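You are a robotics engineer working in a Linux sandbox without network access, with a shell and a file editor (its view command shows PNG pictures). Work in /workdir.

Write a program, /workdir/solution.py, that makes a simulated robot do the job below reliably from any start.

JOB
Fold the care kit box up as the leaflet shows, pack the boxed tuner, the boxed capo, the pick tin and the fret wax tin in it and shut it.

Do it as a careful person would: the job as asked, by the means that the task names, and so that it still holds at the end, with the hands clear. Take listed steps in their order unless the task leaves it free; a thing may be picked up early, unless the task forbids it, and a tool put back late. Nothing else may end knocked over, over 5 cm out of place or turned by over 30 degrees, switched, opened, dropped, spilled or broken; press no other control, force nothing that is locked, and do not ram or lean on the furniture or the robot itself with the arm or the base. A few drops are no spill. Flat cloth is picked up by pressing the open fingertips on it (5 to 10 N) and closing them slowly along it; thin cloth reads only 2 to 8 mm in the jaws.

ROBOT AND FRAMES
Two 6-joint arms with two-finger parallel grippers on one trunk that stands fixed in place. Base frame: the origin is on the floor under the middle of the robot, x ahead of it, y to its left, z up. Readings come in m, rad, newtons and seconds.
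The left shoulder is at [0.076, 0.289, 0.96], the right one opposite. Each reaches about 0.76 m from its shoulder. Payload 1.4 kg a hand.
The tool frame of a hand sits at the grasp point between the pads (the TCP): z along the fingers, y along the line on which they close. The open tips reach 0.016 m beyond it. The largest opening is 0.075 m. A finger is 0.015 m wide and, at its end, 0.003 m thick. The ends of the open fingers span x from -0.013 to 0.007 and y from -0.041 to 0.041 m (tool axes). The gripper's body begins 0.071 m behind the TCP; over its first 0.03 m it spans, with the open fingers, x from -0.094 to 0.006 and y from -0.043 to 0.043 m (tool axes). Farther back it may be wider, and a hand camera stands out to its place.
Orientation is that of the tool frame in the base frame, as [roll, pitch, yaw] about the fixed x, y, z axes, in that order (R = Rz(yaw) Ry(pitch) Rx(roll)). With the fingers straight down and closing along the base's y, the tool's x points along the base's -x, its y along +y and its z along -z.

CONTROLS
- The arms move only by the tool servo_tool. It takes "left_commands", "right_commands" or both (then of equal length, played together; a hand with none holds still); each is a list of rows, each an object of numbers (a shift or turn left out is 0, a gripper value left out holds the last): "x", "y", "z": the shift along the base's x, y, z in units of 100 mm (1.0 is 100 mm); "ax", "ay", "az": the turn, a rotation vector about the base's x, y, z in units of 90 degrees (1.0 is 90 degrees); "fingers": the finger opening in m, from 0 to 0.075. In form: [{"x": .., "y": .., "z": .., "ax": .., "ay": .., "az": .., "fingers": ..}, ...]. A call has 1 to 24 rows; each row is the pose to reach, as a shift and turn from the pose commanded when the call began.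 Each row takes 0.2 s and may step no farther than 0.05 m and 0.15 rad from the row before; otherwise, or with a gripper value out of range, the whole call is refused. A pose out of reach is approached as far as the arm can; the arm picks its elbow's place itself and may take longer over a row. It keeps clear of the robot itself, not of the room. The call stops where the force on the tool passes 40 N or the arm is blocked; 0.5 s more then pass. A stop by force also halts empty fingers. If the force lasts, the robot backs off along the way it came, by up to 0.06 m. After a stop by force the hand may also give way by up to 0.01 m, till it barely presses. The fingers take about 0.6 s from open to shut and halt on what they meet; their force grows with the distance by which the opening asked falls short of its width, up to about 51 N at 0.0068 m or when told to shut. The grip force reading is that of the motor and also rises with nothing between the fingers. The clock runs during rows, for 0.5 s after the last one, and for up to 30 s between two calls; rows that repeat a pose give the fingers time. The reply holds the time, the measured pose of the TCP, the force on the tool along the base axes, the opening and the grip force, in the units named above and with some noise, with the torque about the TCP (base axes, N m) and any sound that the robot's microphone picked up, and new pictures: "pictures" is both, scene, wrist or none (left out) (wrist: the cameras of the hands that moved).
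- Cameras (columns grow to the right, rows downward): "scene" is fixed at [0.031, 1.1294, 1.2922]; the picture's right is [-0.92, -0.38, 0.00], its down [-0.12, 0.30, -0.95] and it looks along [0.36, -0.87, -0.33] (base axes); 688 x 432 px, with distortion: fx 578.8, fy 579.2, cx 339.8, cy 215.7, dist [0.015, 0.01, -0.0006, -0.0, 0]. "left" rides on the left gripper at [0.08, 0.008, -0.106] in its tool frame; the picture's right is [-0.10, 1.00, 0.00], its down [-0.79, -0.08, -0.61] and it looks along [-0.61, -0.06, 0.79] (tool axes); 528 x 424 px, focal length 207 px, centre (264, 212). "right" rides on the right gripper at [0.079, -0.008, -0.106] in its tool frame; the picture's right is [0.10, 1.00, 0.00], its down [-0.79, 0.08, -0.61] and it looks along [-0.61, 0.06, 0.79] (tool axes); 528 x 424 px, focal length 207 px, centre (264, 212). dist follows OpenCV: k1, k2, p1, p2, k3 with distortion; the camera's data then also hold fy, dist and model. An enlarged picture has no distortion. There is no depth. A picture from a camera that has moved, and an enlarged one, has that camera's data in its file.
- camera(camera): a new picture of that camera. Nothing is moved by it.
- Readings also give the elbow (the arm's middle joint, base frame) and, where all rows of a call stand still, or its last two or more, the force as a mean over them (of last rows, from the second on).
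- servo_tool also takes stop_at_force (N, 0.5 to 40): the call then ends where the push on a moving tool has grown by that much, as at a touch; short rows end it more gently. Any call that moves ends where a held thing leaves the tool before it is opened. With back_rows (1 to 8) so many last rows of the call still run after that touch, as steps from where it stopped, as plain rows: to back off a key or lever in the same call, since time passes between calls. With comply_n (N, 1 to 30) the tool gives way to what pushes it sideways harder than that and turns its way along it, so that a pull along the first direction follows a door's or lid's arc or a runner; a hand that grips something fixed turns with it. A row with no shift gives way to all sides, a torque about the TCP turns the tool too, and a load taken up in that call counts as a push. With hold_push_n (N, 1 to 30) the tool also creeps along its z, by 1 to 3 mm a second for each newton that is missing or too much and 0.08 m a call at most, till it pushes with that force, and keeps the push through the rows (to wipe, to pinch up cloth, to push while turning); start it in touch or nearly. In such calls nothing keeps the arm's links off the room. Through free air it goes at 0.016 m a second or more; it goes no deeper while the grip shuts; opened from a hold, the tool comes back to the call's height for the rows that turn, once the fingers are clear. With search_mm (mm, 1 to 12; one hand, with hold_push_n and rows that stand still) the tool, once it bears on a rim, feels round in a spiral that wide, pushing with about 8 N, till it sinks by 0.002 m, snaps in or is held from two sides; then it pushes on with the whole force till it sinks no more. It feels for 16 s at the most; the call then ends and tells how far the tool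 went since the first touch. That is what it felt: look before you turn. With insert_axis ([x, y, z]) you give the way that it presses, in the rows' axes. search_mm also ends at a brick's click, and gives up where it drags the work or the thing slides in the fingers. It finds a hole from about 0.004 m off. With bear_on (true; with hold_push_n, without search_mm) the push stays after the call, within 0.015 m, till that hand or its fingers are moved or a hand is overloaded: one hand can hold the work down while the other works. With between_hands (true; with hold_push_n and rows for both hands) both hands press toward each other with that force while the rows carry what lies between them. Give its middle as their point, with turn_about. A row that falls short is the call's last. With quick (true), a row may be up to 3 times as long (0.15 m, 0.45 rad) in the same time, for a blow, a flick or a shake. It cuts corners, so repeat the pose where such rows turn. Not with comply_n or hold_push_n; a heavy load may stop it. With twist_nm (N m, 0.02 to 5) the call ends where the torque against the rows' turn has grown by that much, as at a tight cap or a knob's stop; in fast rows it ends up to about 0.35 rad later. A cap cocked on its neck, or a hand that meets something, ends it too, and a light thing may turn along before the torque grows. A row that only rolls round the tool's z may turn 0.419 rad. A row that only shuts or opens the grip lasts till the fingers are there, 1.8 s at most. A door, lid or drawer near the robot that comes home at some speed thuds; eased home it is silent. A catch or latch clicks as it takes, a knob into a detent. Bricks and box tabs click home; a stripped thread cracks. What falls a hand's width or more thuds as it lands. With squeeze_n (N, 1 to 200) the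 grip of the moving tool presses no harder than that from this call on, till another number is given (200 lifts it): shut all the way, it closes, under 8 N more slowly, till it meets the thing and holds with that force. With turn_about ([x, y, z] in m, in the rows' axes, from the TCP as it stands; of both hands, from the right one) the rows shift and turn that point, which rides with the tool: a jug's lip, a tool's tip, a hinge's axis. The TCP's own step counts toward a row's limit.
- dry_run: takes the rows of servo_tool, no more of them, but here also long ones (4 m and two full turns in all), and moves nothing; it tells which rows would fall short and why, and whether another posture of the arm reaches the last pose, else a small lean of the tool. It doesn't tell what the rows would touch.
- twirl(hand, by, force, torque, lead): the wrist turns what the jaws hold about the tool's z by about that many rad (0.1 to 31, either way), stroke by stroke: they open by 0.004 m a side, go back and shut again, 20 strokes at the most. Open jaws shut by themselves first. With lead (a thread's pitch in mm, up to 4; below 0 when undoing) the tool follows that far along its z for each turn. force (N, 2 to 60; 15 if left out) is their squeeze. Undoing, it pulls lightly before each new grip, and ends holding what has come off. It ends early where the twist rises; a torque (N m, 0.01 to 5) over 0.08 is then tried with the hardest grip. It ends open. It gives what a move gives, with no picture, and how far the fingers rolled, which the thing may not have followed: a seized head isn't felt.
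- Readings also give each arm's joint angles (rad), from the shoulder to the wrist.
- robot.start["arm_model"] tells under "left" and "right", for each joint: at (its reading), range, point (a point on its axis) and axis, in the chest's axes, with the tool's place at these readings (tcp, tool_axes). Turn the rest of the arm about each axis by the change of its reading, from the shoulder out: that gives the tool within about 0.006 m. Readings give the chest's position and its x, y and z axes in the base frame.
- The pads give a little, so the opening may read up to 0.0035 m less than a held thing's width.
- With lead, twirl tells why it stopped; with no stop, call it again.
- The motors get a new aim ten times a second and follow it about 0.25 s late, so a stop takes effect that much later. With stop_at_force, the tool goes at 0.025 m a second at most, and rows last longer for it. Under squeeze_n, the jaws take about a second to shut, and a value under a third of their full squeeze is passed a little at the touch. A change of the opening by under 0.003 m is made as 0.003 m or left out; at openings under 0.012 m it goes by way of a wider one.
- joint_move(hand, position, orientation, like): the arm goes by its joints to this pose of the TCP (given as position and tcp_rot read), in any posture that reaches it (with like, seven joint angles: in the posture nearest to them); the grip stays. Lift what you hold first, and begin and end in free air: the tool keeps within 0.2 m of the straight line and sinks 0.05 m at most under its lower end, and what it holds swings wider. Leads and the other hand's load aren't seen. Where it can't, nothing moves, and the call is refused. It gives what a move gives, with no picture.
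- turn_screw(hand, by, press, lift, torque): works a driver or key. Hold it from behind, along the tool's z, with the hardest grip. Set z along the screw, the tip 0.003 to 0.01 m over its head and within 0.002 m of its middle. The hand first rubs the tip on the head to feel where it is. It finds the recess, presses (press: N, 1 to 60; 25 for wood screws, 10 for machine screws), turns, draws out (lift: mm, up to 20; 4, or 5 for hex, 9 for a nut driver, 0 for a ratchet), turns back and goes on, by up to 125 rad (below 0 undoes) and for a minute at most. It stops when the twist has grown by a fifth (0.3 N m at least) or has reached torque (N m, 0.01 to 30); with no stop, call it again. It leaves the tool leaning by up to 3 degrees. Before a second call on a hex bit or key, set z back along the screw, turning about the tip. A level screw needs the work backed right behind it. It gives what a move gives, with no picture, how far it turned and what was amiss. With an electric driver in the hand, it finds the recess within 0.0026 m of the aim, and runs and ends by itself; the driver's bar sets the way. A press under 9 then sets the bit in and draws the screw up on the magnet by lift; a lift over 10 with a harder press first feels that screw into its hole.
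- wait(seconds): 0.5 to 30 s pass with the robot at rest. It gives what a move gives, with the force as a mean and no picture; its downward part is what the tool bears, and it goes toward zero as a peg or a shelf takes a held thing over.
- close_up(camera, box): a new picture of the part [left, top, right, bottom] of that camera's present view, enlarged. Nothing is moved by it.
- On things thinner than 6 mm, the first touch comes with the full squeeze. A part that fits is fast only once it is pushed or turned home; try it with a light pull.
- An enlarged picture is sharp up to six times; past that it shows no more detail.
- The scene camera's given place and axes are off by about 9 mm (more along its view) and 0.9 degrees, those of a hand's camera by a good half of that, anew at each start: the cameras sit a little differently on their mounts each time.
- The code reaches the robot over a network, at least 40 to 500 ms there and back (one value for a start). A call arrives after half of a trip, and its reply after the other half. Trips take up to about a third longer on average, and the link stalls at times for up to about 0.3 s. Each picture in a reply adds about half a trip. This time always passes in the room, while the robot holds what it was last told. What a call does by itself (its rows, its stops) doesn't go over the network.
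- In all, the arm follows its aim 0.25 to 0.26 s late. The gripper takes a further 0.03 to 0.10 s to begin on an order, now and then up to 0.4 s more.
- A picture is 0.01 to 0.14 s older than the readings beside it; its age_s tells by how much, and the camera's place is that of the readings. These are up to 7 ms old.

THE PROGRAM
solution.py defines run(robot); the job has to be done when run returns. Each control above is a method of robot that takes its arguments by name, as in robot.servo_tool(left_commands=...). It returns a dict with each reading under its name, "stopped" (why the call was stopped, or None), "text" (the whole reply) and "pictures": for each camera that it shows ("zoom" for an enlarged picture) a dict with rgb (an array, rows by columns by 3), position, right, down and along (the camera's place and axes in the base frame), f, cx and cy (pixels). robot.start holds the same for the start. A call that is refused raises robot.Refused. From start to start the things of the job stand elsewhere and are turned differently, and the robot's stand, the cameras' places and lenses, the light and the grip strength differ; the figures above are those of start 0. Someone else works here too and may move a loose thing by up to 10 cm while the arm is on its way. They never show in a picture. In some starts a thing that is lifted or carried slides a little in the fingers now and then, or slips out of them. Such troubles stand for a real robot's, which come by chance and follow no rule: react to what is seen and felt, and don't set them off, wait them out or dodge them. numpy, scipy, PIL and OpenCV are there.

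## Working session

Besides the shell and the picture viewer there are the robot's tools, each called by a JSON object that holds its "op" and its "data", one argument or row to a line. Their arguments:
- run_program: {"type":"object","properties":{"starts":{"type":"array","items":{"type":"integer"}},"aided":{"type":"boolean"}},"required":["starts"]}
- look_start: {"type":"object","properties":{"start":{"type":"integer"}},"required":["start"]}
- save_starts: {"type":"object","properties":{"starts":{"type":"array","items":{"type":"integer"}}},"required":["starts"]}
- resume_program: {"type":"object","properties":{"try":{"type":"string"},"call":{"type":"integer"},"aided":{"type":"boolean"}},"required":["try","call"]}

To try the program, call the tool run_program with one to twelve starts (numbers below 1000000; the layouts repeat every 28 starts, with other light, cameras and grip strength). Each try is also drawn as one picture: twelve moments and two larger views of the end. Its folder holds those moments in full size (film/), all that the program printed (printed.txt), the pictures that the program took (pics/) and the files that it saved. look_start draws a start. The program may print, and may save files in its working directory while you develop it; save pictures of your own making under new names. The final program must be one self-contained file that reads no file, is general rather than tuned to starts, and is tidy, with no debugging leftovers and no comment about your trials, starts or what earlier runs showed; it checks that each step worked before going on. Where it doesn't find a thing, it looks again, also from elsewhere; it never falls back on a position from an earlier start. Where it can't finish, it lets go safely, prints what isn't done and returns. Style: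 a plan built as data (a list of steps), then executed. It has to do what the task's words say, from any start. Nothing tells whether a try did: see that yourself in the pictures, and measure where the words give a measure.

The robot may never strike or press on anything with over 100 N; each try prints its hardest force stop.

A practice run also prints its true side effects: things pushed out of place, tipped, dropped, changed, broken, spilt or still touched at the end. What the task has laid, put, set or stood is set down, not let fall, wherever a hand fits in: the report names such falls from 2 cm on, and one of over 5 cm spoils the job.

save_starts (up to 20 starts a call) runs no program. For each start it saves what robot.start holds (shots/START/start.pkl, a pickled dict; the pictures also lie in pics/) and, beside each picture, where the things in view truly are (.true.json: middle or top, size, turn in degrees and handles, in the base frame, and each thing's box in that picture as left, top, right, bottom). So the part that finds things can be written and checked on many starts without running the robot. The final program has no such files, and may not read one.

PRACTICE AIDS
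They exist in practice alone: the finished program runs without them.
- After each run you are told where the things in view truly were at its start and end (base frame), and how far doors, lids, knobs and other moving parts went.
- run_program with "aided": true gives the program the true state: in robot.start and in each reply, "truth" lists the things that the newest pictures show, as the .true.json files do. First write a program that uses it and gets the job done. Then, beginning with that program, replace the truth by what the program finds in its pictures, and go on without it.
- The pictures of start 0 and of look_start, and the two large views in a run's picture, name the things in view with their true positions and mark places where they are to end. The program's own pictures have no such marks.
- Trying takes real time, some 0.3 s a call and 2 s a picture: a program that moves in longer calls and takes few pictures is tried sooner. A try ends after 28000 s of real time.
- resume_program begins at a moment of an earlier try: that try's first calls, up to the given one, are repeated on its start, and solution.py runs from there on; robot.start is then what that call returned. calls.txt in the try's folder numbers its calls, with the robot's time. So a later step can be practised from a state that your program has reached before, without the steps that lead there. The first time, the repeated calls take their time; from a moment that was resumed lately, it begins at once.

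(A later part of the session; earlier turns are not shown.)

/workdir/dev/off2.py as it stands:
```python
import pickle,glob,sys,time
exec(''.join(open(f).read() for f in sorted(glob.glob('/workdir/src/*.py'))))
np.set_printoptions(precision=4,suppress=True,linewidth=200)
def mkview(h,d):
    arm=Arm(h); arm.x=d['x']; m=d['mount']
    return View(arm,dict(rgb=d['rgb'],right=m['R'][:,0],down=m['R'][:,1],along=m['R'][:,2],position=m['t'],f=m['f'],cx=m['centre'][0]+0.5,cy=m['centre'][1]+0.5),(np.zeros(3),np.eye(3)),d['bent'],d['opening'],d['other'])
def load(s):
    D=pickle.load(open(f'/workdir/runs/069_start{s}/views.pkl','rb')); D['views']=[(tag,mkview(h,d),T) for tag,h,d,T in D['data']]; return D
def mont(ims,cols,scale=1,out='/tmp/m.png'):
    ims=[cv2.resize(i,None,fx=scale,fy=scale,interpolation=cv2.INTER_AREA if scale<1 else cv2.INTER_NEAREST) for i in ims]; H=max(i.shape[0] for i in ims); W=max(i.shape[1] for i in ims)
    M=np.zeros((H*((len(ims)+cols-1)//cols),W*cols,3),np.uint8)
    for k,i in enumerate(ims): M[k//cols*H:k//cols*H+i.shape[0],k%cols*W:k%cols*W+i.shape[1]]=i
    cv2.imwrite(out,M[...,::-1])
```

```bash
cd /workdir && cat src/f_fold.py
```

```text
Flap=namedtuple('Flap','width inner crease alongs spots top rest')
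SIDE_ALONGS=[('left',35),('right',-35)]
WING_ALONGS=[('right',-215),('left',-200)]
FLAPS={'N':Flap(0.048,0.021,0.147,SIDE_ALONGS,[('base',x,y) for x in(45,25,0) for y in(-50,50)],133,78),
       'F':Flap(0.048,0.021,0.147,SIDE_ALONGS,[('base',x,y) for x in(-55,-30,0) for y in(-50,50)],133,78),
       'I':Flap(0.0454,0.015,0.16,[('left',-22),('left',22)],[],0,0),
       'NW':Flap(0.04,0.021,0.13,WING_ALONGS,[('L',30,-140),('L',0,-140),('B',0,-115)],156,93),
       'FW':Flap(0.04,0.021,0.13,WING_ALONGS,[('L',-30,-140),('L',0,-140),('B',0,-115)],156,93),
       'LF':Flap(0.04,0.021,0.155,[('right',-10),('right',15)],[('L',0,-150),('L',0,-135)],106,63)}
DWELL=8
Work=namedtuple('Work','cost hand goals how')
def cheapest(job,works):
    """The cheapest of the ways to work that its hand can reach."""
    for work in sorted(works,key=lambda w:w.cost):
        if job.reaches(work.hand,*work.goals): return work
    raise Trouble('it is out of reach')
def holds(job,h,spots,shapes):
    """Ways for a fingertip to press on one of the spots while the card takes these shapes: cost, goal and the arm's balls."""
    s=SIDE[h]; found=[]
    for rank,(name,x,y) in enumerate(spots):
        R,t=job.frames()[name]; point=t+R@vec(x/1000,y/1000,HALF)
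        for yaw,lean_x,lean_y in corners((-90,-45,0,45,90),(-20,0,15),(0,15,30,42)):
            goal=tip_goal(point,job.axes(-s*yaw,lean_x,s*lean_y)); balls,margin=arm_balls(h,goal)
            if job.slack(balls,margin)>0 and job.reaches(h,goal.raised(0.05)):
                room=min(card_gap(balls[balls[:,2]>point[2]+0.008],frames) for frames in shapes)
                if room>0.004: found.append((rank*4+np.hypot(lean_x,lean_y)/3-min(room,0.012)*1000,goal,balls))
    return sorted(found,key=lambda hold:hold[0])
def paired(job,works,spots,shapes):
    """The cheapest of the ways to work, with a hold for the other hand that keeps clear of it."""
    options={}; pairs=[]
    for work in sorted(works,key=lambda w:w.cost):
        h=work.hand
        if pairs and work.cost>min(pair[0] for pair in pairs)+12: break
        if not job.reaches(h,*work.goals): continue
        if h not in options: options[h]=holds(job,OTHER[h],spots,shapes)
        swept=np.concatenate([arm_balls(h,goal)[0] for goal in work.goals])
        pairs+=itertools.islice(((work.cost+cost,work,hold) for cost,hold,balls in options[h] if ball_gap(swept,balls)>0.033),1)
    if not pairs: raise Trouble('the two hands cannot reach it together')
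    return min(pairs,key=lambda pair:pair[0])[1:]
def bear_down(job,h,hold,wanted=27):
    """Sets a fingertip on the card and presses till the readings tell the wanted force."""
    rig=job.rig; job.travel(h,hold.raised(0.008)); push=11
    for _ in range(3):
        rig.move(**{h:hold.but(force=-Z*push)},step=0.008); lack=wanted-rig.force(h)
        if lack<4: break
        push+=lack*0.6
def approach(job,h,goal):
    """Takes a hand to a goal above the box, and makes sure from there that the box has stayed in its place."""
    job.park(OTHER[h]); job.travel(h,goal); job.rig.move(**{h:goal},look=True); before=job.place; job.confirm(h)
    return job.t-vec(*before[:2],job.t[2])
def stances(job,name,alongs):
    """Ways to stand with the jaws across a flap: cost, hand, swing, the outer finger and the hand's axes."""
    for rank,(h,along) in enumerate(alongs):
        swing=Swing(job.frames(),name,along)
        for finger in(1,-1):
            across=unit(swing.out*[1,1,0])*finger; upright=np.array([np.cross(across,-Z),across,-Z]).T
            for lean in(0,12,-12,22,-22,32,-32):
                R=turn(swing.out,lean)@upright
                yield rank*2+abs(lean)+np.linalg.norm(rotvec(R@DOWN))*3,h,swing,finger,R
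def station(job,name):
    """The box's place for work on its near side ('out', wholly on the board) or on its far side ('home', in reach)."""
    board=job.board; x,y,_=board.local(vec(0.402,0.03,0)); y=np.clip(y,-0.06,0.18); x=np.clip(x,-0.115,0.015)
    if name=='out': x=max(x,-0.018)
    return vec(*(board.t+board.R@vec(x,y,0))[:2],board.yaw)
def slide(job,name):
    """Slides the box to a station under a fingertip of each hand."""
    rig=job.rig; x,y,yaw=target=station(job,name)
    def there(): return np.all(np.abs(job.place-target)<(0.007,0.015,2.5))
    if there(): return True
    shift,twist=vec(x,y,job.t[2]),turn(Z,yaw-job.place[2]); paths={}
    def moved(goal): return goal.but(p=shift+twist@(goal.p-job.t),R=twist@goal.R)
    for h,spots in(('right',[('L',0,-200),('L',0,-170),('L',0,-140)]),('left',[('base',0,y) for y in(25,0,-25)])):
        others=[arm_balls(OTHER[h],path[1])[0] for path in paths.values()]
        works=[Work(cost,h,[moved(goal),moved(goal).raised(0.06)],goal) for cost,goal,balls in holds(job,h,spots,[job.frames()]) if all(ball_gap(balls,other)>0.035 for other in others)]
        a=cheapest(job,works).how; b=moved(a); pull=(b.p-a.p)*min(3/np.linalg.norm(b.p-a.p),300)
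        paths[h]=[a.raised(0.008),a.but(force=-Z*9),a.but(force=pull-Z*9),b.but(force=pull-Z*9)]
    approach(job,'left',paths['left'][0].raised(0.07)); job.travel('right',paths['right'][0]); job.travel('left',paths['left'][0])
    rig.move(**{h:path[1:] for h,path in paths.items()},step=0.01,hold=0)
    rig.follow(loose=Z,**{h:path[-1] for h,path in paths.items()})
    rig.move(**{h:[Goal(*rig.pose(h),0).raised(height) for height in(0.004,0.06)] for h in paths},step=0.02)
    job.put_box(*target); job.inspect()
    return there()
def pry(job,name):
    """Starts a flat flap: one finger bears on the card, the other grips the flap's edge, and the hand rocks."""
    rig=job.rig; width,inner=FLAPS[name][:2]; names=('T','I') if name=='I' else (name,); rest=sum(job.angles[n] for n in names)
    if rest>13.5: return True
    top=33 if name=='I' else 27; span=inner+width*cos(rest); wide=min(OPEN,span+0.007)
    def stand(swing,R,finger,tilt,opening,press=0,creep=0):
        return tip_goal(swing.origin-swing.out*(inner-creep)+Z*HALF,turn(swing.axis,tilt)@R,opening,-finger,-Z*press)
    works=[Work(cost,h,[stand(s,R,f,-2.5,wide).raised(0.06),stand(s,R,f,-2.5,wide),stand(s,R,f,top,span)],(s,R,f)) for cost,h,s,f,R in stances(job,name,FLAPS[name].alongs)]
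    def clear(h,goal):
        balls=arm_balls(h,goal)[0]
        return card_gap(balls[balls[:,2]>BOARD_Z+0.03],job.frames())>-0.009
    _,h,goals,how=cheapest(job,[work for work in works if all(clear(work.hand,goal) for goal in work.goals)])
    how[0].origin=how[0].origin+approach(job,h,goals[0])
    rig.move(**{h:stand(*how,-2.5,wide).raised(0.006)}); rig.settle(h); middle=finger_end(how[1],0,0)
    rig.move(**{h:stand(*how,-2.5,wide,24).but(at=middle)},step=0.008,hold=0)
    rig.move(**{h:stand(*how,-2.5,span,24).but(at=middle,opening=span-0.005)},squeeze=22,hold=3); path=[]
    for u in np.linspace(0,1,6):
        rise=(width*sin(rest+3)+inner*sin(top*u))/width; gap=inner*cos(top*u)+width*np.sqrt(1-rise**2)-0.005*u
        path.append(stand(*how,top*u,gap,24,0.005*u).but(opening=gap-0.005))
    rig.move(**{h:path},hold=3); free=stand(*how,top,OPEN,20,0.005)
    rig.move(**{h:[free,free,free.raised(0.003),stand(*how,0,OPEN).raised(0.06)]},squeeze=200)
    job.angles[name]+=16; job.inspect(*names)
    return sum(job.angles[n] for n in names)>13.5
def fold_over(job,name):
    """Pushes a started flap over its crease while the other hand holds the card down."""
    rig=job.rig; width,_,crease,alongs,spots,top,wanted=FLAPS[name]; rest=job.angles[name]
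    if rest>wanted-9: return True
    if rest<10: return pry(job,name) and fold_over(job,name)
    def route(swing,R,finger):
        R=turn(swing.axis,-7)@R; radius=width-0.011
        def on_edge(a):
            force=swing.way(a)*(0.017*crease*(a-rest/2)/width+0.3)-swing.ray(a)*np.interp(a,(30,55),(5,0))
            return tip_goal(swing.back(a,width)-Z*min(0.012,width*sin(rest)-0.002),R,0.06,finger,force)
        def on_face(a): return tip_goal(swing.back(a,radius),R,0.06,finger,swing.way(a)*(0.013*crease*a/radius))
        beside=on_edge(rest).eased().shifted(swing.out*0.007)
        return [beside.raised(0.045),beside]+[on_edge(a) for a in np.linspace(rest,85,8)]+[on_face(a) for a in np.linspace(95,top,6)]
    works=[Work(cost,h,[path[0].raised(0.02),path[1],path[9],path[-1]],path) for cost,h,s,f,R in stances(job,name,alongs) for path in[route(s,R,f)]]
    (_,h,_,path),hold=paired(job,works,spots,[job.frames(**{name:a}) for a in(rest,90,top)])
    shift=approach(job,h,path[0]); path=[goal.shifted(shift) for goal in path]; bear_down(job,OTHER[h],hold)
    rig.move(**{h:path[1:7]},step=0.008,hold=0); rig.move(**{h:path[7:-1]},step=0.012,hold=0); rig.follow(**{h:path[-1]}); rig.wait(DWELL)
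    rig.move(**{h:[goal.eased() for goal in path[:-8:-1]]+[path[-7].raised(0.04)]})
    job.angles[name]=wanted; job.park(OTHER[h]); job.inspect(name)
    return job.angles[name]>wanted-9
class Contact:
    """A spot on the card that a fingertip pushes one way with some force, and the card's shape at that moment."""
    def __init__(self,point,way,push,frames): self.point,self.way,self.push,self.frames=point,way,push,frames
    def leading(self,R,opening,finger,up=0.0):
        """The spot of the finger, so far above its end, that goes first; finger 0 stands for the closed pair."""
        u=np.tanh(5*self.way@R); back,thick=0.011+0.77*up,0.003+0.21*up
        return vec((0.005-back)/2+u[0]*(0.005+back)/2,finger*(opening+thick)/2+u[1]*thick*(1-abs(finger)/2),TIP-up)
    def goal(self,R,opening,finger):
        at=self.leading(R,opening,finger)
        return Goal(self.point-R@at,R,opening,self.way*self.push,at)
    def usable(self,job,h,name,R,opening,finger):
        """Whether the fingertip, and nothing else of the arm, would touch the card."""
        if (self.leading(R,opening,finger)-self.leading(R,opening,finger,0.03))@(self.way@R)<-0.0015: return False
        balls,margin=arm_balls(h,self.goal(R,opening,finger)); n=len(FINGER)
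        idle=np.delete(balls,np.arange(n*(finger<0),n*(1+(finger<=0))),0)
        return job.slack(balls,margin)>0 and card_gap(balls,self.frames,[name])>0.003 and card_gap(idle,{name:self.frames[name]})>0.005
def search_axes(h,usable,stages):
    """The cost and the hand's axes at each stage of a stroke, with the least leaning and turning; None if there are none."""
    grid=corners(np.arange(-135,136,22.5),(-30,-20,-10,0,10,20),SIDE[h]*vec(-10,0,10,20,30,40))
    axes=np.array([hand_axes(*g) for g in grid]); lean=np.hypot(grid[:,1],grid[:,2])/2/stages
    turns=np.degrees(np.arccos(np.clip((np.einsum('aij,bij->ab',axes,axes)-1)/2,-1,1)))
    queue=sorted((cost,(i,)) for i,cost in enumerate(lean)); seen=set()
    while queue:
        cost,route=heapq.heappop(queue); k,i=len(route)-1,route[-1]
        if (k,i) in seen: continue
        seen.add((k,i))
        if not usable(k,axes[i]): continue
        if k==stages-1: return cost,axes[list(route)]
        for j in np.flatnonzero(turns[i]<33):
            if (k+1,j) not in seen: heapq.heappush(queue,(cost+lean[j]+turns[i,j]**2/400,route+(j,)))
    return None
def fold_ear(job,name):
    """Sweeps an ear round with a fingertip while the other hand holds the card down."""
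    rig=job.rig; side=name[0]; rest=job.angles[name]; sx,sy=np.sign(PANELS[name].outline[0,:2]); radius,top=0.042,135
    if rest>68: return True
    def contact(a,off=0.0):
        frames=job.frames(**{name:a,side:np.interp(a,(60,130),(88,78))}); swing=Swing(frames,name,sx*104)
        return Contact(swing.back(a,radius)-swing.way(a)*off,swing.way(a),0 if off else 0.001*(a-rest)/radius+0.5,frames)
    keys=np.linspace(rest,top,6); contacts=[contact(a) for a in keys]; works=[]
    for h,how in itertools.product(SIDE,((0,0),(0.034,1),(0.034,-1))):
        found=search_axes(h,lambda k,R:contacts[k].usable(job,h,name,R,*how),len(keys))
        if found:
            goals=[c.goal(R,*how) for c,R in zip(contacts,found[1])]
            works.append(Work((SIDE[h]!=sy)*10+found[0],h,[goals[0].raised(0.06),*goals],(found[1],*how)))
    spots=[('L',-20,-170),('L',-20,-240)] if sy>0 else [('W',-20,105),('L',-20,-250),('LF',-20,-290)]
    (_,h,_,(axes,*how)),hold=paired(job,works,spots,[job.frames(**{name:a}) for a in(rest,90,top)])
    between=Slerp(keys,Rotation.from_matrix(axes))
    def goal(a,off=0.0): return contact(a,off).goal(between(a).as_matrix(),*how)
    def beside(): return contact(rest,0.012+0.046*cos(job.angles[side])).goal(axes[0],0.06*abs(how[1]),how[1])
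    approach(job,h,beside().raised(0.05)); bear_down(job,OTHER[h],hold)
    rig.move(**{h:[beside(),goal(rest,0.012)]+[goal(a) for a in np.linspace(rest,top,16)]},step=0.012,hold=0); rig.wait(DWELL)
    back=[goal(a,0.006) for a in np.linspace(top,max(rest,top/2),5)]; rig.move(**{h:back+[back[-1].raised(0.07)]})
    job.angles.update({name:82,side:70}); job.park(OTHER[h]); job.inspect(side,name)
    return job.angles[name]>68
def set_upright(job,name):
    """Closes the jaws over a side wall, which stands it up straight."""
    rig=job.rig
    if job.angles[name]>76: return True
    def stand(swing,R,opening,out=0.0): return tip_goal(swing.origin+swing.out*out+Z*0.012,turn(swing.axis,3)@R,opening)
    works=[Work(cost,h,[stand(s,R,0.05,0.01).raised(0.06),stand(s,R,0.05)],(s,R)) for cost,h,s,_,R in stances(job,name,[('left',15),('right',-15)])]
    _,h,goals,how=cheapest(job,[work for work in works if card_gap(arm_balls(work.hand,work.goals[1])[0],job.frames(),[name])>0.003])
    how[0].origin=how[0].origin+approach(job,h,goals[0])
    rig.move(**{h:stand(*how,0.05,0.01)},step=0.02,hold=0); rig.move(**{h:[stand(*how,0.03)]+[stand(*how,0.004)]*2},squeeze=22,hold=3); rig.wait(DWELL)
    rig.move(**{h:[stand(*how,0.04)]*3+[stand(*how,0.04).raised(0.08)]},squeeze=200)
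    job.angles[name]=79; job.inspect(name)
    return job.angles[name]>73
LOCKED={'W':90,'T':80,'I':99,'F':89,'N':89,'FF':90,'NF':90}
def roll_front(job):
    """Rolls the front wall up and over the ears with one finger; the other finger then presses its tabs home."""
    rig=job.rig; h='left'; wide=0.065; ahead=job.R[:,1]; now=[job.angles[name] for name in'WTI']; sides={name:job.angles[name] for name in('F','N','FF','NF')}
    if sum(now)>255: return True
    def on_inner(wall,top,inner,push,lean,yaw=0,opening=0.0):
        swing=Swing(job.frames(W=wall,T=top,I=inner),'I',-20); slope=wall+top+inner
        point=swing.back(inner,0.0454)-swing.ray(inner+max(0,72-slope))*0.012; point[2]=max(point[2],BOARD_Z+0.003)
        R=turn(Z,yaw)@job.axes(0,0,lean); at=vec(0.005,-opening/2-0.003*(slope<190),TIP)
        return Goal(point-R@at,R,opening,swing.way(inner+max(0,55-slope))*push,at)
    def on_top(y,z,yaw,out,down):
        R=turn(Z,yaw)@job.axes(0,0,-28); at=vec(-0.003,wide/2,TIP)
        return Goal(job.at(37,y,z)-R@at,R,wide,ahead*out-Z*down,at)
    curl=[on_inner(0,0,0,0,40).shifted(ahead*d) for d in(0.012,-0.008)]+[on_inner(*k) for k in((0,12,12,5,36),(0,18,18,4,28),(2,22,30,4,22),(4,23,44,4,20))]
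    rise=[on_inner(*k) for k in((6,23,58,4,20),(22,23,56,4,19),(40,22,54,3,15),(58,22,52,3,10),(72,22,55,3,6),(74,23,68,4,3),(76,23,84,5,0)) if sum(k[:3])>sum(now)]
    if sum(now)>45: curl=[on_inner(*now,0,np.interp(sum(now),(45,150),(25,8))).shifted(ahead*0.02)]
    tuck=[on_inner(*k) for k in((78,23,86,5,-10,-25),(79,23,88,5,-18,-45,0.02),(80,23,92,5,-24,-52,0.042),(82,23,98,5,-28,-55,wide),(86,22,112,5,-28,-56,wide),(88,22,120,5,-28,-60,wide))]
    press=[on_top(*k) for k in((79,56,-61,3.7,4),(79,54,-62,3.7,7),(79,54,-65,3,12),(78,54,-69,2,16),(77,53,-73,1,18),(75,52,-77,0,20),(73,50,-81,0,21),(71,49,-85,0,22),(70,48,-88,0,24))]
    hold=paired(job,[Work(0,h,[curl[0].raised(0.05),curl[0],*rise],None)],[('base',x,y) for y in(-20,-35,-50) for x in(0,20,-20)],[job.frames()])[1]
    later=paired(job,[Work(0,h,[*tuck,press[-1]],None)],[('L',-20,-170),('L',-20,-240)],[job.frames()])[1]
    approach(job,h,curl[0].raised(0.05)); bear_down(job,'right',hold); rig.move(left=curl,step=0.01,hold=0)
    rising=all(rig.follow(left=goal) for goal in rise)
    rig.move(right=hold.backed(0.09)); bear_down(job,'right',later,15); rig.heard=''
    if rising and all(rig.follow(left=goal) for goal in tuck):
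        for goal in press:
            if not rig.follow(left=goal,limit=34,loose=Z) or rig.heard.count('click')>1: break
        rig.wait(2); back=[goal.raised(0.004) for goal in tuck[:2:-1]]; rig.move(left=back,step=0.008,hold=0)
    rig.move(left=rig.goal[h].raised(0.07),step=0.02); sprung={'W':52,'T':20,'I':72,**sides}
    job.angles.update(LOCKED if 'click' in rig.heard else sprung); job.park('right'); job.inspect('W','T','I',guesses=(LOCKED,sprung,{'W':20,'T':15,'I':40,**sides}))
    return sum(job.angles[name] for name in'WTI')>255
def start_back(job):
    """Pinches a wing lightly and lifts the lid by it, which breaks the back wall's crease."""
    rig=job.rig; h='right'; top=55; rest=job.angles['B']
    if rest>14: return True
    def pinch(name,finger,lean,back,opening=0.0):
        R,t=job.frames(B=back)[name]; outward=PANELS[name].outward; point=t+R@(outward*0.11+vec(0,-0.232,0))
        across=R[:,2]*finger*outward[0]; fingers=turn(job.R[:,0],-lean-back*0.55)@-Z; fingers=unit(fingers-across*(fingers@across))
        return Goal(point-fingers*0.004,np.array([np.cross(across,fingers),across,fingers]).T,opening)
    works=[Work(abs(how[2]+10)+(how[0]=='FW')*3,h,[pinch(*how,rest,0.03).backed(0.05),pinch(*how,rest,0.03),pinch(*how,top,0.03)],how) for how in itertools.product(('NW','FW'),(1,-1),(-10,-20,0))]
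    works=[work for work in works if all(card_gap(arm_balls(h,goal)[0],job.frames(B=a),[work.how[0]])>0.003 for goal,a in zip(work.goals[1:],(rest,top)))]
    (_,_,goals,how),hold=paired(job,works,[('base',0,-10),('base',0,20)],[job.frames()])
    approach(job,h,goals[0]); bear_down(job,'left',hold,15)
    rig.move(right=pinch(*how,rest,0.03),step=0.02); rig.move(right=pinch(*how,rest),squeeze=8,hold=6)
    rig.move(right=[pinch(*how,a) for a in np.linspace(rest,top,8)],step=0.02); rig.wait(DWELL)
    rig.move(right=[pinch(*how,a) for a in np.linspace(top,top*0.45,4)],step=0.02); free=pinch(*how,top*0.45,0.03)
    rig.move(right=[free]*4+[free.backed(0.06)],squeeze=200)
    job.angles['B']=20; job.park('left'); job.inspect('B')
    return job.angles['B']>14
def behind_lid(job,back,lid,push,radius=0.143):
    """The goal at which the right hand's closed fingers push the lid's outer face."""
    slope=back+lid; swing=Swing(job.frames(B=back,L=lid),'L',0); lean=np.interp(slope,(25,60,90),(42,32,22))
    point=swing.back(lid,radius)-swing.ray(lid+max(0,100-lean-slope))*0.016; R=job.axes(0,0,-lean); at=vec(-0.003,0.003*(slope<170),TIP)
    return Goal(point-R@at,R,0.0,swing.way(lid)*push,at)
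def raise_back(job):
    """Pushes the lid up from behind till the back wall stands, and lets it spring back half way."""
    rig=job.rig; back,lid=job.angles['B'],job.angles['L']
    if back>36: return True
    hold=paired(job,[Work(0,'right',[behind_lid(job,a,lid,0) for a in(back,60,90)],None)],[('base',0,-10),('base',0,20),('base',0,40)],[job.frames(B=a) for a in(back,92)])[1]
    approach(job,'right',behind_lid(job,back-8,lid,0).backed(0.045).raised(0.05)); bear_down(job,'left',hold,15)
    start=behind_lid(job,back-8,lid,0); path=[behind_lid(job,a,lid+8,1.5) for a in np.linspace(back,90,8)]
    rig.move(right=[start.backed(0.045),start]+path,step=0.02); rig.follow(right=path[-1]); rig.wait(DWELL)
    away=[behind_lid(job,a,lid,0) for a in np.linspace(90,42,5)]; rig.move(right=away+[away[-1].backed(0.06)],step=0.02)
    job.angles['B']=45; job.park('right','left'); job.inspect('B')
    return job.angles['B']>36
SHUT={'B':88,'L':93,'LF':87}
def shut(job):
    """Lowers the lid, bends its flap in behind the front wall and presses it home; a finger keeps the box from sliding."""
    rig=job.rig; back,lid,rest=(job.angles[name] for name in('B','L','LF')); ahead=job.R[:,1]
    def is_shut(): return job.angles['B']>82 and job.angles['B']+job.angles['L']>174
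    if is_shut(): return True
    def stop(s,height,push=0.0,gap=0.0):
        R=job.axes(0,0,38*s); at=vec(-0.003,-s*0.003,TIP)
        return Goal(job.at(0,s*(78+gap),height)-R@at,R,0.0,-s*ahead*push,at)
    def astride(lid,lean,opening,down,push=0.0):
        R=job.axes(0,0,lean); at=vec(-0.003,-opening/2,TIP)
        return Goal(Swing(job.frames(B=90),'L',0).back(lid,0.121)-R@at,R,opening,-Z*down-ahead*push,at)
    def cage(lid,flap):
        frames=job.frames(B=90,L=lid); span=Swing(frames,'L',0).back(lid,0.121)-Swing(frames,'LF',0).back(flap,0.024)
        return astride(lid,np.degrees(np.arcsin(unit(span)[2])),np.linalg.norm(span),1.5,max(0,flap-rest)*0.1)
    approach(job,'left',stop(1,60,gap=25)); rig.move(left=[stop(1,22,gap=15),stop(1,22,gap=2)],step=0.02)
    keys=[(a,lid+4,1.5,0.143) for a in np.linspace(back,70,3) if lid<10]+[(80,12,2,0.12),(90,15,2,0.11),(90,30,2,0.1),(90,45,2,0.09),(90,58,2,0.085),(90,66,2,0.085)]
    start=behind_lid(job,back-8,lid,0,0.143 if lid<10 else 0.1); job.travel('right',start.backed(0.045).raised(0.05))
    rig.move(right=[start.backed(0.045),start]+[behind_lid(job,*k) for k in keys if k[0]+k[1]>back+lid],step=0.015)
    rig.follow(left=stop(1,22,1,gap=2),right=behind_lid(job,90,69,2,0.085)); job.angles.update(B=89,L=68)
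    beside=astride(69,20,0.065,0).shifted(Z*0.02+ahead*0.055)
    rig.move(left=[stop(1,22,gap=15).backed(0.05),beside],step=0.02,hold=2,look=True); job.measure([rig.view('left')],('L',),({},{}))
    rig.move(left=[astride(69,20,0.065,0).shifted(Z*0.02+ahead*0.005),astride(68,20,0.065,1)],step=0.01)
    rig.move(right=[rig.goal['right'].backed(0.04),stop(-1,90,gap=30),stop(-1,38,gap=20),stop(-1,38,gap=3)],step=0.02); rig.follow(right=stop(-1,38,1))
    for key in((67,65),(66,80),(66,95),(66,108),(72,108),(78,104)):
        goal=cage(*key); rig.follow(left=goal,right=stop(-1,38,-goal.force@ahead))
    for key in((81,25),(85,8),(89,-8),(92,-10)): rig.follow(left=astride(*key,0.03,3),right=stop(-1,38,1))
    rig.wait(DWELL); rig.move(right=[stop(-1,38,gap=20),stop(-1,100,gap=30)],step=0.02)
    rig.move(left=[rig.goal['left'].raised(height) for height in(0.008,0.04,0.2)],step=0.01)
    job.angles.update(SHUT); job.park('right'); job.inspect('B','L','LF',guesses=(SHUT,{'B':81,'L':61,'LF':0},{'B':48,'L':54,'LF':65}))
    return is_shut()
```

```bash
cd /workdir && cat src/g_pack.py src/h_plan.py dev/dbg.py dev/fake.py
```

```text
SLOTS={'boxed tuner':(-37,26),'boxed capo':(37,28),'pick tin':(-35,-34),'fret wax tin':(35,-34)}
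PAD=vec(-0.004,0,TIP-0.007)
Load=namedtuple('Load','hand solid good origin grasp')
Grip=namedtuple('Grip','cost hand goal width pitch across')
def grip_axes(yaw,lean,tilt=0):
    """The hand's axes with the jaws' line turned by yaw and tilted, and the wrist leaning about that line."""
    return turn(Z,yaw)@turn(X,tilt)@turn(Y,lean)@DOWN
def holding(job,h,point,R,opening):
    """The goal that has a point between the pads, drawn back as far as the fingers must be to stay off the ground."""
    goal=Goal(point-R@PAD,R,opening,at=PAD); balls=arm_balls(h,goal)[0][:2*len(FINGER)+len(PALM)]
    floor=job.board.level(balls[:,:3],0.004)+2*HALF*PANELS['base'].covers((balls[:,:3]-job.t)@job.R)
    return goal.backed(max(0,0.0025-np.min(balls[:,2]-balls[:,3]-floor))/-R[2,2])
def fits(job,h,goal,good,room=0.002):
    """Whether a hand can come down to a goal at a good, and go up again, without touching anything else."""
    frames=job.frames()
    for g in(goal,goal.raised(0.025),goal.raised(0.065)):
        balls,margin=arm_balls(h,g)
        if job.slack(balls,margin,good)<0 or card_gap(balls[balls[:,2]>BOARD_Z+0.009],frames)<room: return False
    return True
def grips(job,good,hands=SIDE):
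    """Ways to take a good: with its width between the jaws, how far the fingers pitch from its down, and which axis is across."""
    normal=good.R[:,2]*np.sign(good.R[2,2]+1e-9); lines=[]
    if not good.round: lines=[(good.R[:,k],k) for k in(0,1)]
    elif normal[2]>0.5: lines=[(unit(np.cross(normal,turn(Z,a)@X)),1) for a in range(0,180,15)]
    else: lines=[(unit(np.cross(normal,Z)),1)]
    for (line,k),sign in itertools.product(lines,(1,-1)):
        line=line*sign; slope=np.degrees(np.arcsin(line[2])); width=2*good.half[k]
        if abs(slope)>35: continue
        for h,lean,lack in itertools.product(hands,(0,-12,12,-24,24,-36,34),(0,-9,9,-18,18)):
            R=grip_axes(heading(line)-90,lean,slope+lack)
            if inverse(h,good.p-R@PAD+Z*0.065,R)[1]<0.12: continue
            pitch=np.degrees(np.arctan2(normal@R[:,0],-normal@R[:,2]))
            cost=abs(lean)/4+abs(slope)/2+lack**2/12+25*(width>0.055)+abs(inverse(h,good.p,R)[0][5])*2+abs(good.p[1]-0.3*SIDE[h])*30
            yield Grip(cost,h,Goal(good.p-R@PAD,R,OPEN),width,pitch,k)
def usable_grip(job,good,grip):
    """The grip with the widest opening that has room at the good; None if none has."""
    for spare in(0.026,0.012):
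        goal=holding(job,grip.hand,good.p,grip.goal.R,min(OPEN,grip.width+spare))
        if goal.gap(grip.goal)[0]<0.008 and fits(job,grip.hand,goal,good): return grip._replace(goal=goal)
    return None
def put_downs(job,good,grip,spot,yaws):
    """Ways to set a gripped good down flat at a spot, with the jaws' line at one of the yaws: cost and goal."""
    found=[]
    for yaw,lack in itertools.product(yaws,(0,-11,11,-22,22)):
        lean=(grip.pitch+90)%180-90+lack
        for lean in(lean,lean-180*np.sign(lean)):
            if -40<lean<36:
                R=grip_axes(yaw,lean); point=spot+Z*(good.half[2]+good.radius*sin(abs(lack)))
                found.append((abs(lean)/4+lack**2/6+abs(inverse(grip.hand,point,R)[0][5])*2,point,R))
    for cost,point,R in sorted(found,key=lambda f:f[0]):
        goal=Goal(point-R@(grip.goal.R.T@(good.p-grip.goal.p)),R,grip.width+0.008,at=PAD)
        if fits(job,grip.hand,goal,good): return cost,goal
    return None
def best_carry(job,good,places,hands=SIDE):
    """The cheapest grip and goal for taking a good to one of the places (cost, spot, axes of the spot or None)."""
    best=None
    for grip in sorted(grips(job,good,hands),key=lambda g:g.cost):
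        if best and grip.cost>best[0]-places[0][0]: break
        grip=usable_grip(job,good,grip)
        for price,spot,yaw in places if grip else():
            if best and grip.cost+price>best[0]: break
            yaws=range(0,360,30) if yaw is None or good.round else [yaw+90*(1-grip.across)+half for half in(0,180)]
            found=put_downs(job,good,grip,spot,yaws)
            if found and (not best or grip.cost+price+found[0]<best[0]): best=(grip.cost+price+found[0],grip,found[1],spot)
    return best
def carry(job,good,places):
    """Picks a good up and sets it down at one of the places; False if no hand can do that."""
    rig=job.rig; hands=SIDE
    for _ in range(5):
        plan=best_carry(job,good,places(),hands) or best_carry(job,good,places())
        if not plan: return False
        _,grip,down,spot=plan; h=grip.hand; hands=[h]; above=grip.goal.raised(0.055).but(opening=OPEN); before,points=good.p,good.points()
        if not job.spot(job.view_from(h,above),good,before): job.seek(good)
        elif cdist(points,good.points()).min(1).max()<0.012: break
    else: raise Trouble(f'the {good.name} does not stay in its place')
    same=min(grips(job,good,hands),key=lambda g:g.goal.gap(grip.goal)[1])
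    at=holding(job,h,good.p,grip.goal.R if good.round else same.goal.R,grip.goal.opening)
    rig.move(**{h:[at.raised(0.04),at.raised(0.008)]},step=0.02); rig.settle(h); rig.move(**{h:at},step=0.01,hold=0)
    closed=at.but(opening=0.0); rig.move(**{h:closed},squeeze=22,hold=4)
    def held(): return -0.007<rig.opening(h)-grip.width<0.005
    if not held():
        rig.move(**{h:[at,at,at.raised(0.06)]},squeeze=200)
        raise Trouble(f'the {good.name} is not between the fingers')
    job.load=Load(h,(good.points()-at.p)@at.R,good,good.p,at); good.p=None; rig.carrying=True; down=down.but(opening=0.0)
    try:
        job.travel(h,down.raised(0.012))
        if not held(): raise Trouble(f'the {good.name} has slipped out of the fingers')
        rig.settle(h); rig.move(**{h:down},step=0.006,hold=2)
    except Trouble:
        if not held(): job.load=None; good.p=vec(*rig.pose(h)[0][:2],BOARD_Z+good.half[2])
        raise
    finally: rig.carrying=False
    job.load=None; good.p=spot+Z*good.half[2]; good.R=turn(Z,heading(down.R[:,1])-90*grip.across); free=down.but(opening=grip.width+0.008)
    rig.move(**{h:[free]*4+[free.raised(0.065)]},step=0.015,squeeze=200,hold=0)
    if not job.spot(job.view_from(h,free.raised(0.07).but(opening=OPEN)),good,good.p): job.seek(good)
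    return True
def put_back(job):
    """Sets the held good down again where it was taken."""
    rig=job.rig; h,_,good,p,goal=job.load
    job.travel(h,goal.but(opening=0.0).raised(0.01)); rig.move(**{h:goal.but(opening=0.0)},step=0.006)
    job.load=None; good.p=p; rig.move(**{h:[goal]*4+[goal.raised(0.06)]},squeeze=200)
def work_gap(job,points):
    """How far points lie from the ground that the blank and the fingers take up at its present place and its stations."""
    ground=np.concatenate([corners((-0.15,0.15),(-0.35,0.235),[0])@turn(Z,yaw).T+(x,y,0) for x,y,yaw in(job.place,station(job,'out'),station(job,'home'))])
    bounds=ConvexHull(ground[:,:2]).equations
    return np.max(points[...,:2]@bounds[:,:2].T+bounds[:,2],-1)
def free_spots(job,good):
    """Level spots in easy reach and out of the way, the nearest first."""
    board=job.board; spots=corners(np.arange(0.28,0.52,0.02),np.arange(-0.6,0.61,0.015),[0]); beyond=board.beyond(spots); x,y,_=board.local(spots).T
    ok=((beyond<-good.radius-0.004)|(beyond>good.radius+0.02))&(np.abs(x)<0.14)&(np.abs(y)<0.5)&(work_gap(job,spots)>good.radius+0.008)
    for other in job.lying(good): ok&=np.linalg.norm(spots[:,:2]-other.p[:2],axis=1)>good.radius+other.radius+0.03
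    spots[:,2]=board.level(spots); costs=np.linalg.norm(spots-good.p,axis=1)*60+np.hypot(spots[:,0]-0.36,np.abs(spots[:,1])-0.33)*80
    order=[k for k in np.argsort(costs) if ok[k]]
    return [(costs[k],spots[k],None) for k in order[:24:3]]
def clear_way(job):
    """Sets aside the goods that lie where the blank and the fingers have to go."""
    def in_the_way(): return sorted((good for good in job.lying() if work_gap(job,good.points()).min()<0),key=lambda good:-work_gap(job,good.p))
    for good in in_the_way():
        if not carry(job,good,lambda:free_spots(job,good)): raise Trouble(f'there is no way to set the {good.name} aside')
    return not in_the_way()
def is_packed(job,good):
    if good.p is None or abs(good.R[2,2])<0.95: return False
    x,y,_=((good.points()-job.t)@job.R*1000).T; slot=job.at(*SLOTS[good.name])
    return np.abs(x).max()<75 and -64<y.min() and y.max()<57 and np.linalg.norm((good.p-slot)[:2])<0.009
def pack(job,name):
    """Puts a good in its place in the box, by way of a nearer spot where no one grip will do."""
    good=job.goods[name]
    if is_packed(job,good): return True
    def slot(): return [(0,job.at(*SLOTS[name]),job.place[2])]
    if good.p is None: job.seek(good)
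    if not carry(job,good,slot) and not carry(job,good,lambda:free_spots(job,good)): raise Trouble(f'no hand can take the {name}')
    return is_packed(job,good)
def check_packing(job):
    """Looks into the box for all four goods, and packs again any that is not in its place."""
    view=job.glance(job.at(0,0,10),0.13,[])
    for good in job.goods.values():
        if not (view and job.spot(view,good,good.p)): job.seek(good)
    astray=[good for good in job.goods.values() if not is_packed(job,good)]
    for good in astray: pack(job,good.name)
    return not astray
Step=namedtuple('Step','what action arguments tries')
PLAN=[Step('find the blank',find_blank,(),3),
      Step('find the goods',find_goods,(),3),
      Step('clear the way',clear_way,(),5),
      Step('slide the blank out',slide,('out',),4),
      Step('start the inner wall',pry,('I',),5),
      Step('start the near side',pry,('N',),5),
      Step('fold the near side up',fold_over,('N',),4),
      Step('slide the blank home',slide,('home',),4),
      Step('start the far side',pry,('F',),5),
      Step('fold the far side up',fold_over,('F',),4),
      Step('fold the far front ear in',fold_ear,('FF',),4),
      Step('fold the near front ear in',fold_ear,('NF',),4),
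      Step('fold the far back ear in',fold_ear,('FB',),4),
      Step('fold the near back ear in',fold_ear,('NB',),4),
      Step('stand the far side up',set_upright,('F',),3),
      Step('stand the near side up',set_upright,('N',),3),
      Step('roll the front wall over',roll_front,(),5),
      Step('slide the box out',slide,('out',),4),
      Step('start the near wing',pry,('NW',),5),
      Step('fold the near wing up',fold_over,('NW',),4),
      Step('slide the box home',slide,('home',),4),
      Step('start the far wing',pry,('FW',),5),
      Step('fold the far wing up',fold_over,('FW',),4),
      Step('start the lid flap',pry,('LF',),5),
      Step('fold the lid flap up',fold_over,('LF',),4),
      Step('start the back wall',start_back,(),4),
      Step('raise the back wall',raise_back,(),4),
      *(Step(f'pack the {name}',pack,(name,),7) for name in SLOTS),
      Step('check the packing',check_packing,(),4),
      Step('shut the lid',shut,(),4)]
def let_go(job):
    """Sets down what is held, takes the load off the card, and draws both hands back."""
    rig=job.rig
    if job.load: put_back(job)
    for h in SIDE:
        here=Goal(*rig.pose(h),min(OPEN,rig.opening(h)+0.01)); away=here.backed(0.02).raised(np.clip(0.86-here.p[2],0,0.06))
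        if here.p[2]<0.95 and inverse(h,away.p,away.R)[1]>0.03: rig.move(**{h:[here,here,here.backed(0.02),away]},step=0.015,squeeze=200)
    job.park(*SIDE)
def carry_out(job,step):
    """Tries a step till its check passes; after a trouble the hands let go and the box is looked at anew."""
    troubled=False
    for _ in range(step.tries):
        try:
            if troubled:
                let_go(job)
                if job.board: job.inspect(*(name for name in step.arguments if name in PANELS))
            troubled=False
            if step.action(job,*step.arguments): return True
        except (Trouble,job.rig.robot.Refused) as trouble:
            print(f'{step.what}: {trouble}'); troubled=True
    return False
def run(robot):
    job=Job(robot); left=list(itertools.dropwhile(lambda step:carry_out(job,step),PLAN))
    try: let_go(job)
    except (Trouble,robot.Refused) as trouble: print(f'the hands are not clear: {trouble}')
    print('Not done: '+', '.join(step.what for step in left) if left else 'The box is folded, packed and shut.')
import json,pickle,base64,sys,zlib,time,traceback
np.set_printoptions(precision=4,suppress=True,linewidth=200)
SHORT={'care kit box':'box','right front ear':'NF','left front ear':'FF','right back ear':'NB','left back ear':'FB','right side':'N','left side':'F','front wall':'W','wall top':'T','inner wall':'I','back wall':'B','lid':'L','lid flap':'LF','right lid wing':'NW','left lid wing':'FW'}
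def truth(r): return {SHORT.get(t['name'][13:],SHORT.get(t['name'],t['name'])):t for t in r.get('truth',[])}
CHEAT=False; STOP=None; LOG=open('log.txt','w')
def log(*a): print(*a,file=LOG,flush=True)
class Spy:
    def __init__(s,robot): s.r=robot; s.start=robot.start; s.Refused=robot.Refused; s.n=0; s.T=truth(robot.start); s.all=dict(s.T); s.top=0
    def __getattr__(s,k):
        def call(**a):
            r=getattr(s.r,k)(**a); s.n+=1; T=truth(r)
            if T: s.T=T; s.all.update(T)
            if 'left_contact_force' in r:
                F=[np.round(r[h+'_contact_force']).astype(int).tolist() for h in SIDE]
                log('    #',s.n,k[:5],*[f"{h[0]}{len(a[h+'_commands'])} {(np.array(r[h+'_position'])*1000).round().astype(int).tolist()} F{f} o{r[h+'_opening']*1000:.0f}" for h,f in zip(SIDE,F) if h+'_commands' in a],r.get('stopped') or '',r.get('heard',''))
            for key in r:
                if key not in s.start and key not in('stopped','text','pictures','truth') and not any(w in key for w in('joints allow','mean force','taken','stop')): log('  >>',s.n,key,str(r[key])[:150])
            return r
        return call
def pack_view(v): return dict(h=v.arm.h,rgb=v.rgb,mount=vars(v.mount),bent=v.bent,opening=v.opening,other=v.other,x=v.arm.x,tint=v.arm.board_tint)
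def draw(view,camera,frames):
    im=view.rgb[...,::-1].copy(); e=card_edges(camera,frames,view.hidden())
    for u in e.uv: cv2.circle(im,tuple(np.round(u).astype(int).tolist()),0,(255,0,255),-1)
    return im
class Dbg(Job):
    def __init__(s,robot):
        s.spy=Spy(robot); Job.__init__(s,s.spy); s.first=0; s.off=None
        if 'RESUME' in globals():
            d=pickle.loads(zlib.decompress(base64.b64decode(RESUME))); s.spy.n=d['n']; s.first=d['k']; vars(s).update(d['job']); s.rig.command=d['command']; s.rig.trim=d['trim']
            for h in SIDE: vars(s.rig.arms[h]).update(d['arms'][h]); s.rig.goal[h]=Goal(**d['goal'][h]); s.sights[h]=(Camera(**d['sights'][h][0]),d['sights'][h][1])
            for n,(p,R) in d['goods'].items(): s.goods[n].p,s.goods[n].R=p,R
            s.board=Board(*d['board']); s.put_box(*s.place)
    def mark(s,k):
        if not s.board: return
        d=dict(k=k,n=s.spy.n,job=dict(place=s.place,angles=s.angles,off=s.off),command=s.rig.command,trim=s.rig.trim,arms={h:vars(s.rig.arms[h]) for h in SIDE},goal={h:vars(s.rig.goal[h]) for h in SIDE},
               sights={h:(vars(c),m) for h,(c,m) in s.sights.items()},goods={n:(g.p,g.R) for n,g in s.goods.items()},board=(*s.board.t[:2],s.board.yaw))
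        open(f'mark_{k}.z','wb').write(zlib.compress(pickle.dumps(d)))
    def local(s,p): return ((p-s.t)@s.R*1000-[0,0,1.5]).round(1)
    def box_error(s):
        b=s.spy.all.get('box')
        if not b: return None
        e=s.place-[*b['centre'][:2],b['yaw']%360-180]
        if s.off is None: s.off=e
        return ((e-s.off)*[1000,1000,1]).round().astype(int).tolist()
    def keep(s,kind,views,before,**more):
        pickle.dump(dict(kind=kind,views=[pack_view(v) for v in views],before=before,after=(s.place,dict(s.angles)),T=dict(s.spy.all),board=s.board and (*s.board.t[:2],s.board.yaw),goods={n:(g.p,g.R) for n,g in s.goods.items()},off=s.off,**more),open(f'keep_{s.spy.n:03d}_{kind}.pkl','wb'))
    def measure(s,views,names,guesses):
        before=(s.place,dict(s.angles)); t0=time.time(); ok=Job.measure(s,views,names,guesses); T=s.spy.all; s.keep('measure',views,before,names=names,guesses=guesses)
        wrong={n:T[n]['now'] for n in PANELS if n in T and abs(T[n]['now']-s.angles[n])>6}
        log(' ',s.spy.n,'measure',ok,s.box_error(),*[f"{n}={s.angles[n]:.0f}"+(f"/{T[n]['now']:.0f}" if n in T else '') for n in PANELS if n in names or n in wrong],(s.place*[1000,1000,1]).round().tolist(),'WRONG'*bool(wrong))
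        cv2.imwrite(f'fit_{s.spy.n:03d}.jpg',np.hstack([draw(v,v.camera(),s.frames()) for v in views]))
        if CHEAT:
            s.angles.update(wrong)
            if not ok or np.abs(s.box_error()).max()>6: b=T['box']; s.put_box(*(s.off+[*b['centre'][:2],b['yaw']%360-180])); log('   pose cheated'); ok=True
        return ok
    def confirm(s,h):
        before=(s.place,dict(s.angles)); view=s.rig.view(h)
        try: Job.confirm(s,h); log(' ',s.spy.n,'confirm',((s.place-before[0])*[1000,1000,1]).round(1).tolist(),s.box_error())
        except Trouble:
            log(' ',s.spy.n,'confirm FAILED',s.box_error())
            if not CHEAT or np.abs(s.box_error()).max()>6: raise
        finally: s.keep('confirm',[view],before)
    def spot(s,view,good,near=None):
        before=good.p; ok=Job.spot(s,view,good,near); t=s.spy.all.get(good.name); s.keep('spot'+good.name[-5:].strip().replace(' ',''),[view],before,name=good.name,near=near)
        log(' ',s.spy.n,'spot',good.name,ok,*([(good.p*1000).round(),'box',s.local(good.p),f'tilt {np.degrees(np.arccos(abs(good.R[2,2]))):.0f}'] if ok else []),*([((good.p-t['centre'])*1000).round(),t['tilt']] if t and ok else []))
        return ok
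real_carry_out=carry_out
def run(robot):
    job=Dbg(robot); t0=time.time(); out=[]
    for k,step in enumerate(PLAN):
        if k<job.first: continue
        if k==STOP: break
        job.mark(k); log(k,step.what,'call',job.spy.n,f'{time.time()-t0:.0f}s'); count=[0]
        def action(*a):
            count[0]+=1
            try: return step.action(*a)
            except Exception as e: log('  TROUBLE',job.spy.n,repr(e)); raise
        try: ok=real_carry_out(job,step._replace(action=action))
        except Exception: traceback.print_exc(); ok=False
        if count[0]>1: out.append(f'{step.what} x{count[0]}')
        if not ok: print('FAILED',k,step.what); break
    else: k+=1
    job.mark(k); print('steps',k,'calls',job.spy.n,f'{time.time()-t0:.0f}s',out)
    try: let_go(job)
    except Exception as e: print('let go',e)
"""Kinematic dry run of the plan: python3 dev/fake.py START..."""
exec(open('/workdir/dev/off2.py').read())
import json,traceback
class FakeRobot:
    class Refused(Exception): pass
    def __init__(s):
        s.pose={h:(vec(0.34,0.42*SIDE[h],0.95),DOWN) for h in SIDE}; s.o={h:OPEN for h in SIDE}; s.job=None; s.start=s.reply(); s.rows=0; s.log=[]
    def reply(s):
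        r={'stopped':None,'text':'','pictures':{},'heard':'click'}
        for h,(p,R) in s.pose.items(): r.update({h+'_position':p,h+'_tcp_rot':Rotation.from_matrix(R).as_euler('xyz'),h+'_opening':s.o[h] or (s.job.width if s.job else 0),h+'_gripper_force':0,h+'_contact_force':[0,0,0]})
        return r
    def servo_tool(s,**a):
        start=dict(s.pose); n=max(len(a.get(h+'_commands',[])) for h in SIDE)
        for i in range(n):
            for h in SIDE:
                if h+'_commands' in a:
                    r=a[h+'_commands'][i]; p,R=start[h]
                    s.pose[h]=(p+vec(r['x'],r['y'],r['z'])/10,rot(vec(r['ax'],r['ay'],r['az'])*np.pi/2)@R); s.o[h]=r['fingers']
            s.log.append({h:Goal(*s.pose[h],s.o[h]) for h in SIDE}); s.rows+=1
        return s.reply()
    def wait(s,**a): return s.reply()
Rig.follow=lambda s,limit=0,loose=0,**g:(s.move(**g),1)[1]
Rig.view=lambda s,h:1
Arm.aim=lambda s,p,R,f,at:(lambda q,m:(q,q,m))(*inverse(s.h,p,R))
Arm.pose=lambda s,b,x=None:chain(s.h,b)[:2]
Arm.bent=lambda s,q,c:q
D=load(3); SIGHTS={}
for _,v,_ in D['views']: v.other=(vec(0,0,5),DOWN,OPEN); SIGHTS[v.arm.h]=(v.on_tool(),v.hidden(6))
real_best=best_carry
def best_carry(job,good,places,hands=SIDE):
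    b=real_best(job,good,places,hands)
    if b:
        job.width=b[1].width; job.note.add(f"{good.name[-5:]}:{b[1].hand[0]}c{b[0]:.0f}{'S' if places[0][2] is None else ''}")
    return b
class Fake(Job):
    width=0
    def measure(s,*a): return True
    def confirm(s,h): pass
    def seek(s,g): pass
    def spot(s,view,good,near=None): return True
    def route(s,h,goal):
        r=Job.route(s,h,goal); s.worst=min(s.worst,r[0]); return r
def layout(n):
    T={t['name']:t for f in glob.glob(f'/workdir/shots/{n}/pics/*.true.json') for t in json.load(open(f))['things']}
    T.setdefault('packing board',dict(centre=[0.482,0.126],yaw=-90)); return T
def dry(T,steps=None):
    r=FakeRobot(); j=Fake(r); r.job=j; j.sights=SIGHTS; b=T['care kit box']; j.put_box(*b['centre'][:2],b['yaw']%360-180); b=T['packing board']; j.board=Board(*b['centre'][:2],(b['yaw']+180)%180-90); t0=time.time(); out=[]; j.note=set()
    for n,g in j.goods.items():
        t=T.get(n,dict(centre=j.board.t+[0.05,0.33*(1 if 'boxed' in n else -1)+0.04*('tuner' in n or 'pick' in n),0]+X*0.08*('pick' in n or 'tuner' in n),yaw=20)); g.R=turn(Z,t['yaw']); g.p=vec(*t['centre'])
        z,tip=list(j.board.rests(g.p,g.solid@g.R.T))[-1 if t.get('tilt') else 0]; g.p[2]=z; g.R=tip@g.R
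    for k,step in enumerate(PLAN):
        if k<2 or (steps and k not in steps): continue
        j.worst=1; t1=time.time()
        try:
            for i in range(3):
                if step.action(j,*step.arguments): break
            else: out.append(f'{step.what}: check')
        except Trouble as e:
            out.append(f'{k} {step.what}: {e} @{traceback.extract_tb(e.__traceback__)[1].lineno}')
            if j.load: j.load.good.p=j.load.origin; j.load=None
            for h in SIDE: r.pose[h]=(parked(h).p,DOWN); j.rig.goal[h]=parked(h); j.rig.command[h]=r.pose[h]
            if step.action in(fold_over,fold_ear): j.angles[step.arguments[0]]=80
            if step.action is pry: j.angles[step.arguments[0]]=16
            if step.action is roll_front: j.angles.update(LOCKED)
        g=[1,1]
        for row in r.log:
            a,b=(arm_balls(h,row[h])[0] for h in SIDE); g=[min(g[0],ball_gap(a,b)),min(g[1],platform_gap(a),platform_gap(b))]
        r.log=[]
        if g[0]<0.027 or g[1]<0.022 or j.worst<-0.003 or time.time()-t1>25: out.append(f'{k} {step.what}: arms {g[0]*1000:.0f} platform {g[1]*1000:.0f} route {j.worst*1000:.0f} {time.time()-t1:.0f}s')
    print(' home',station(j,'home').round(3),f'{time.time()-t0:.0f}s rows {r.rows}',sorted(j.note),*out,sep='\n     ' if out else ' ',flush=True)
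    return j
if __name__=='__main__':
    for n in sys.argv[1:]: print(n,end=''); dry(layout(int(n)))
```

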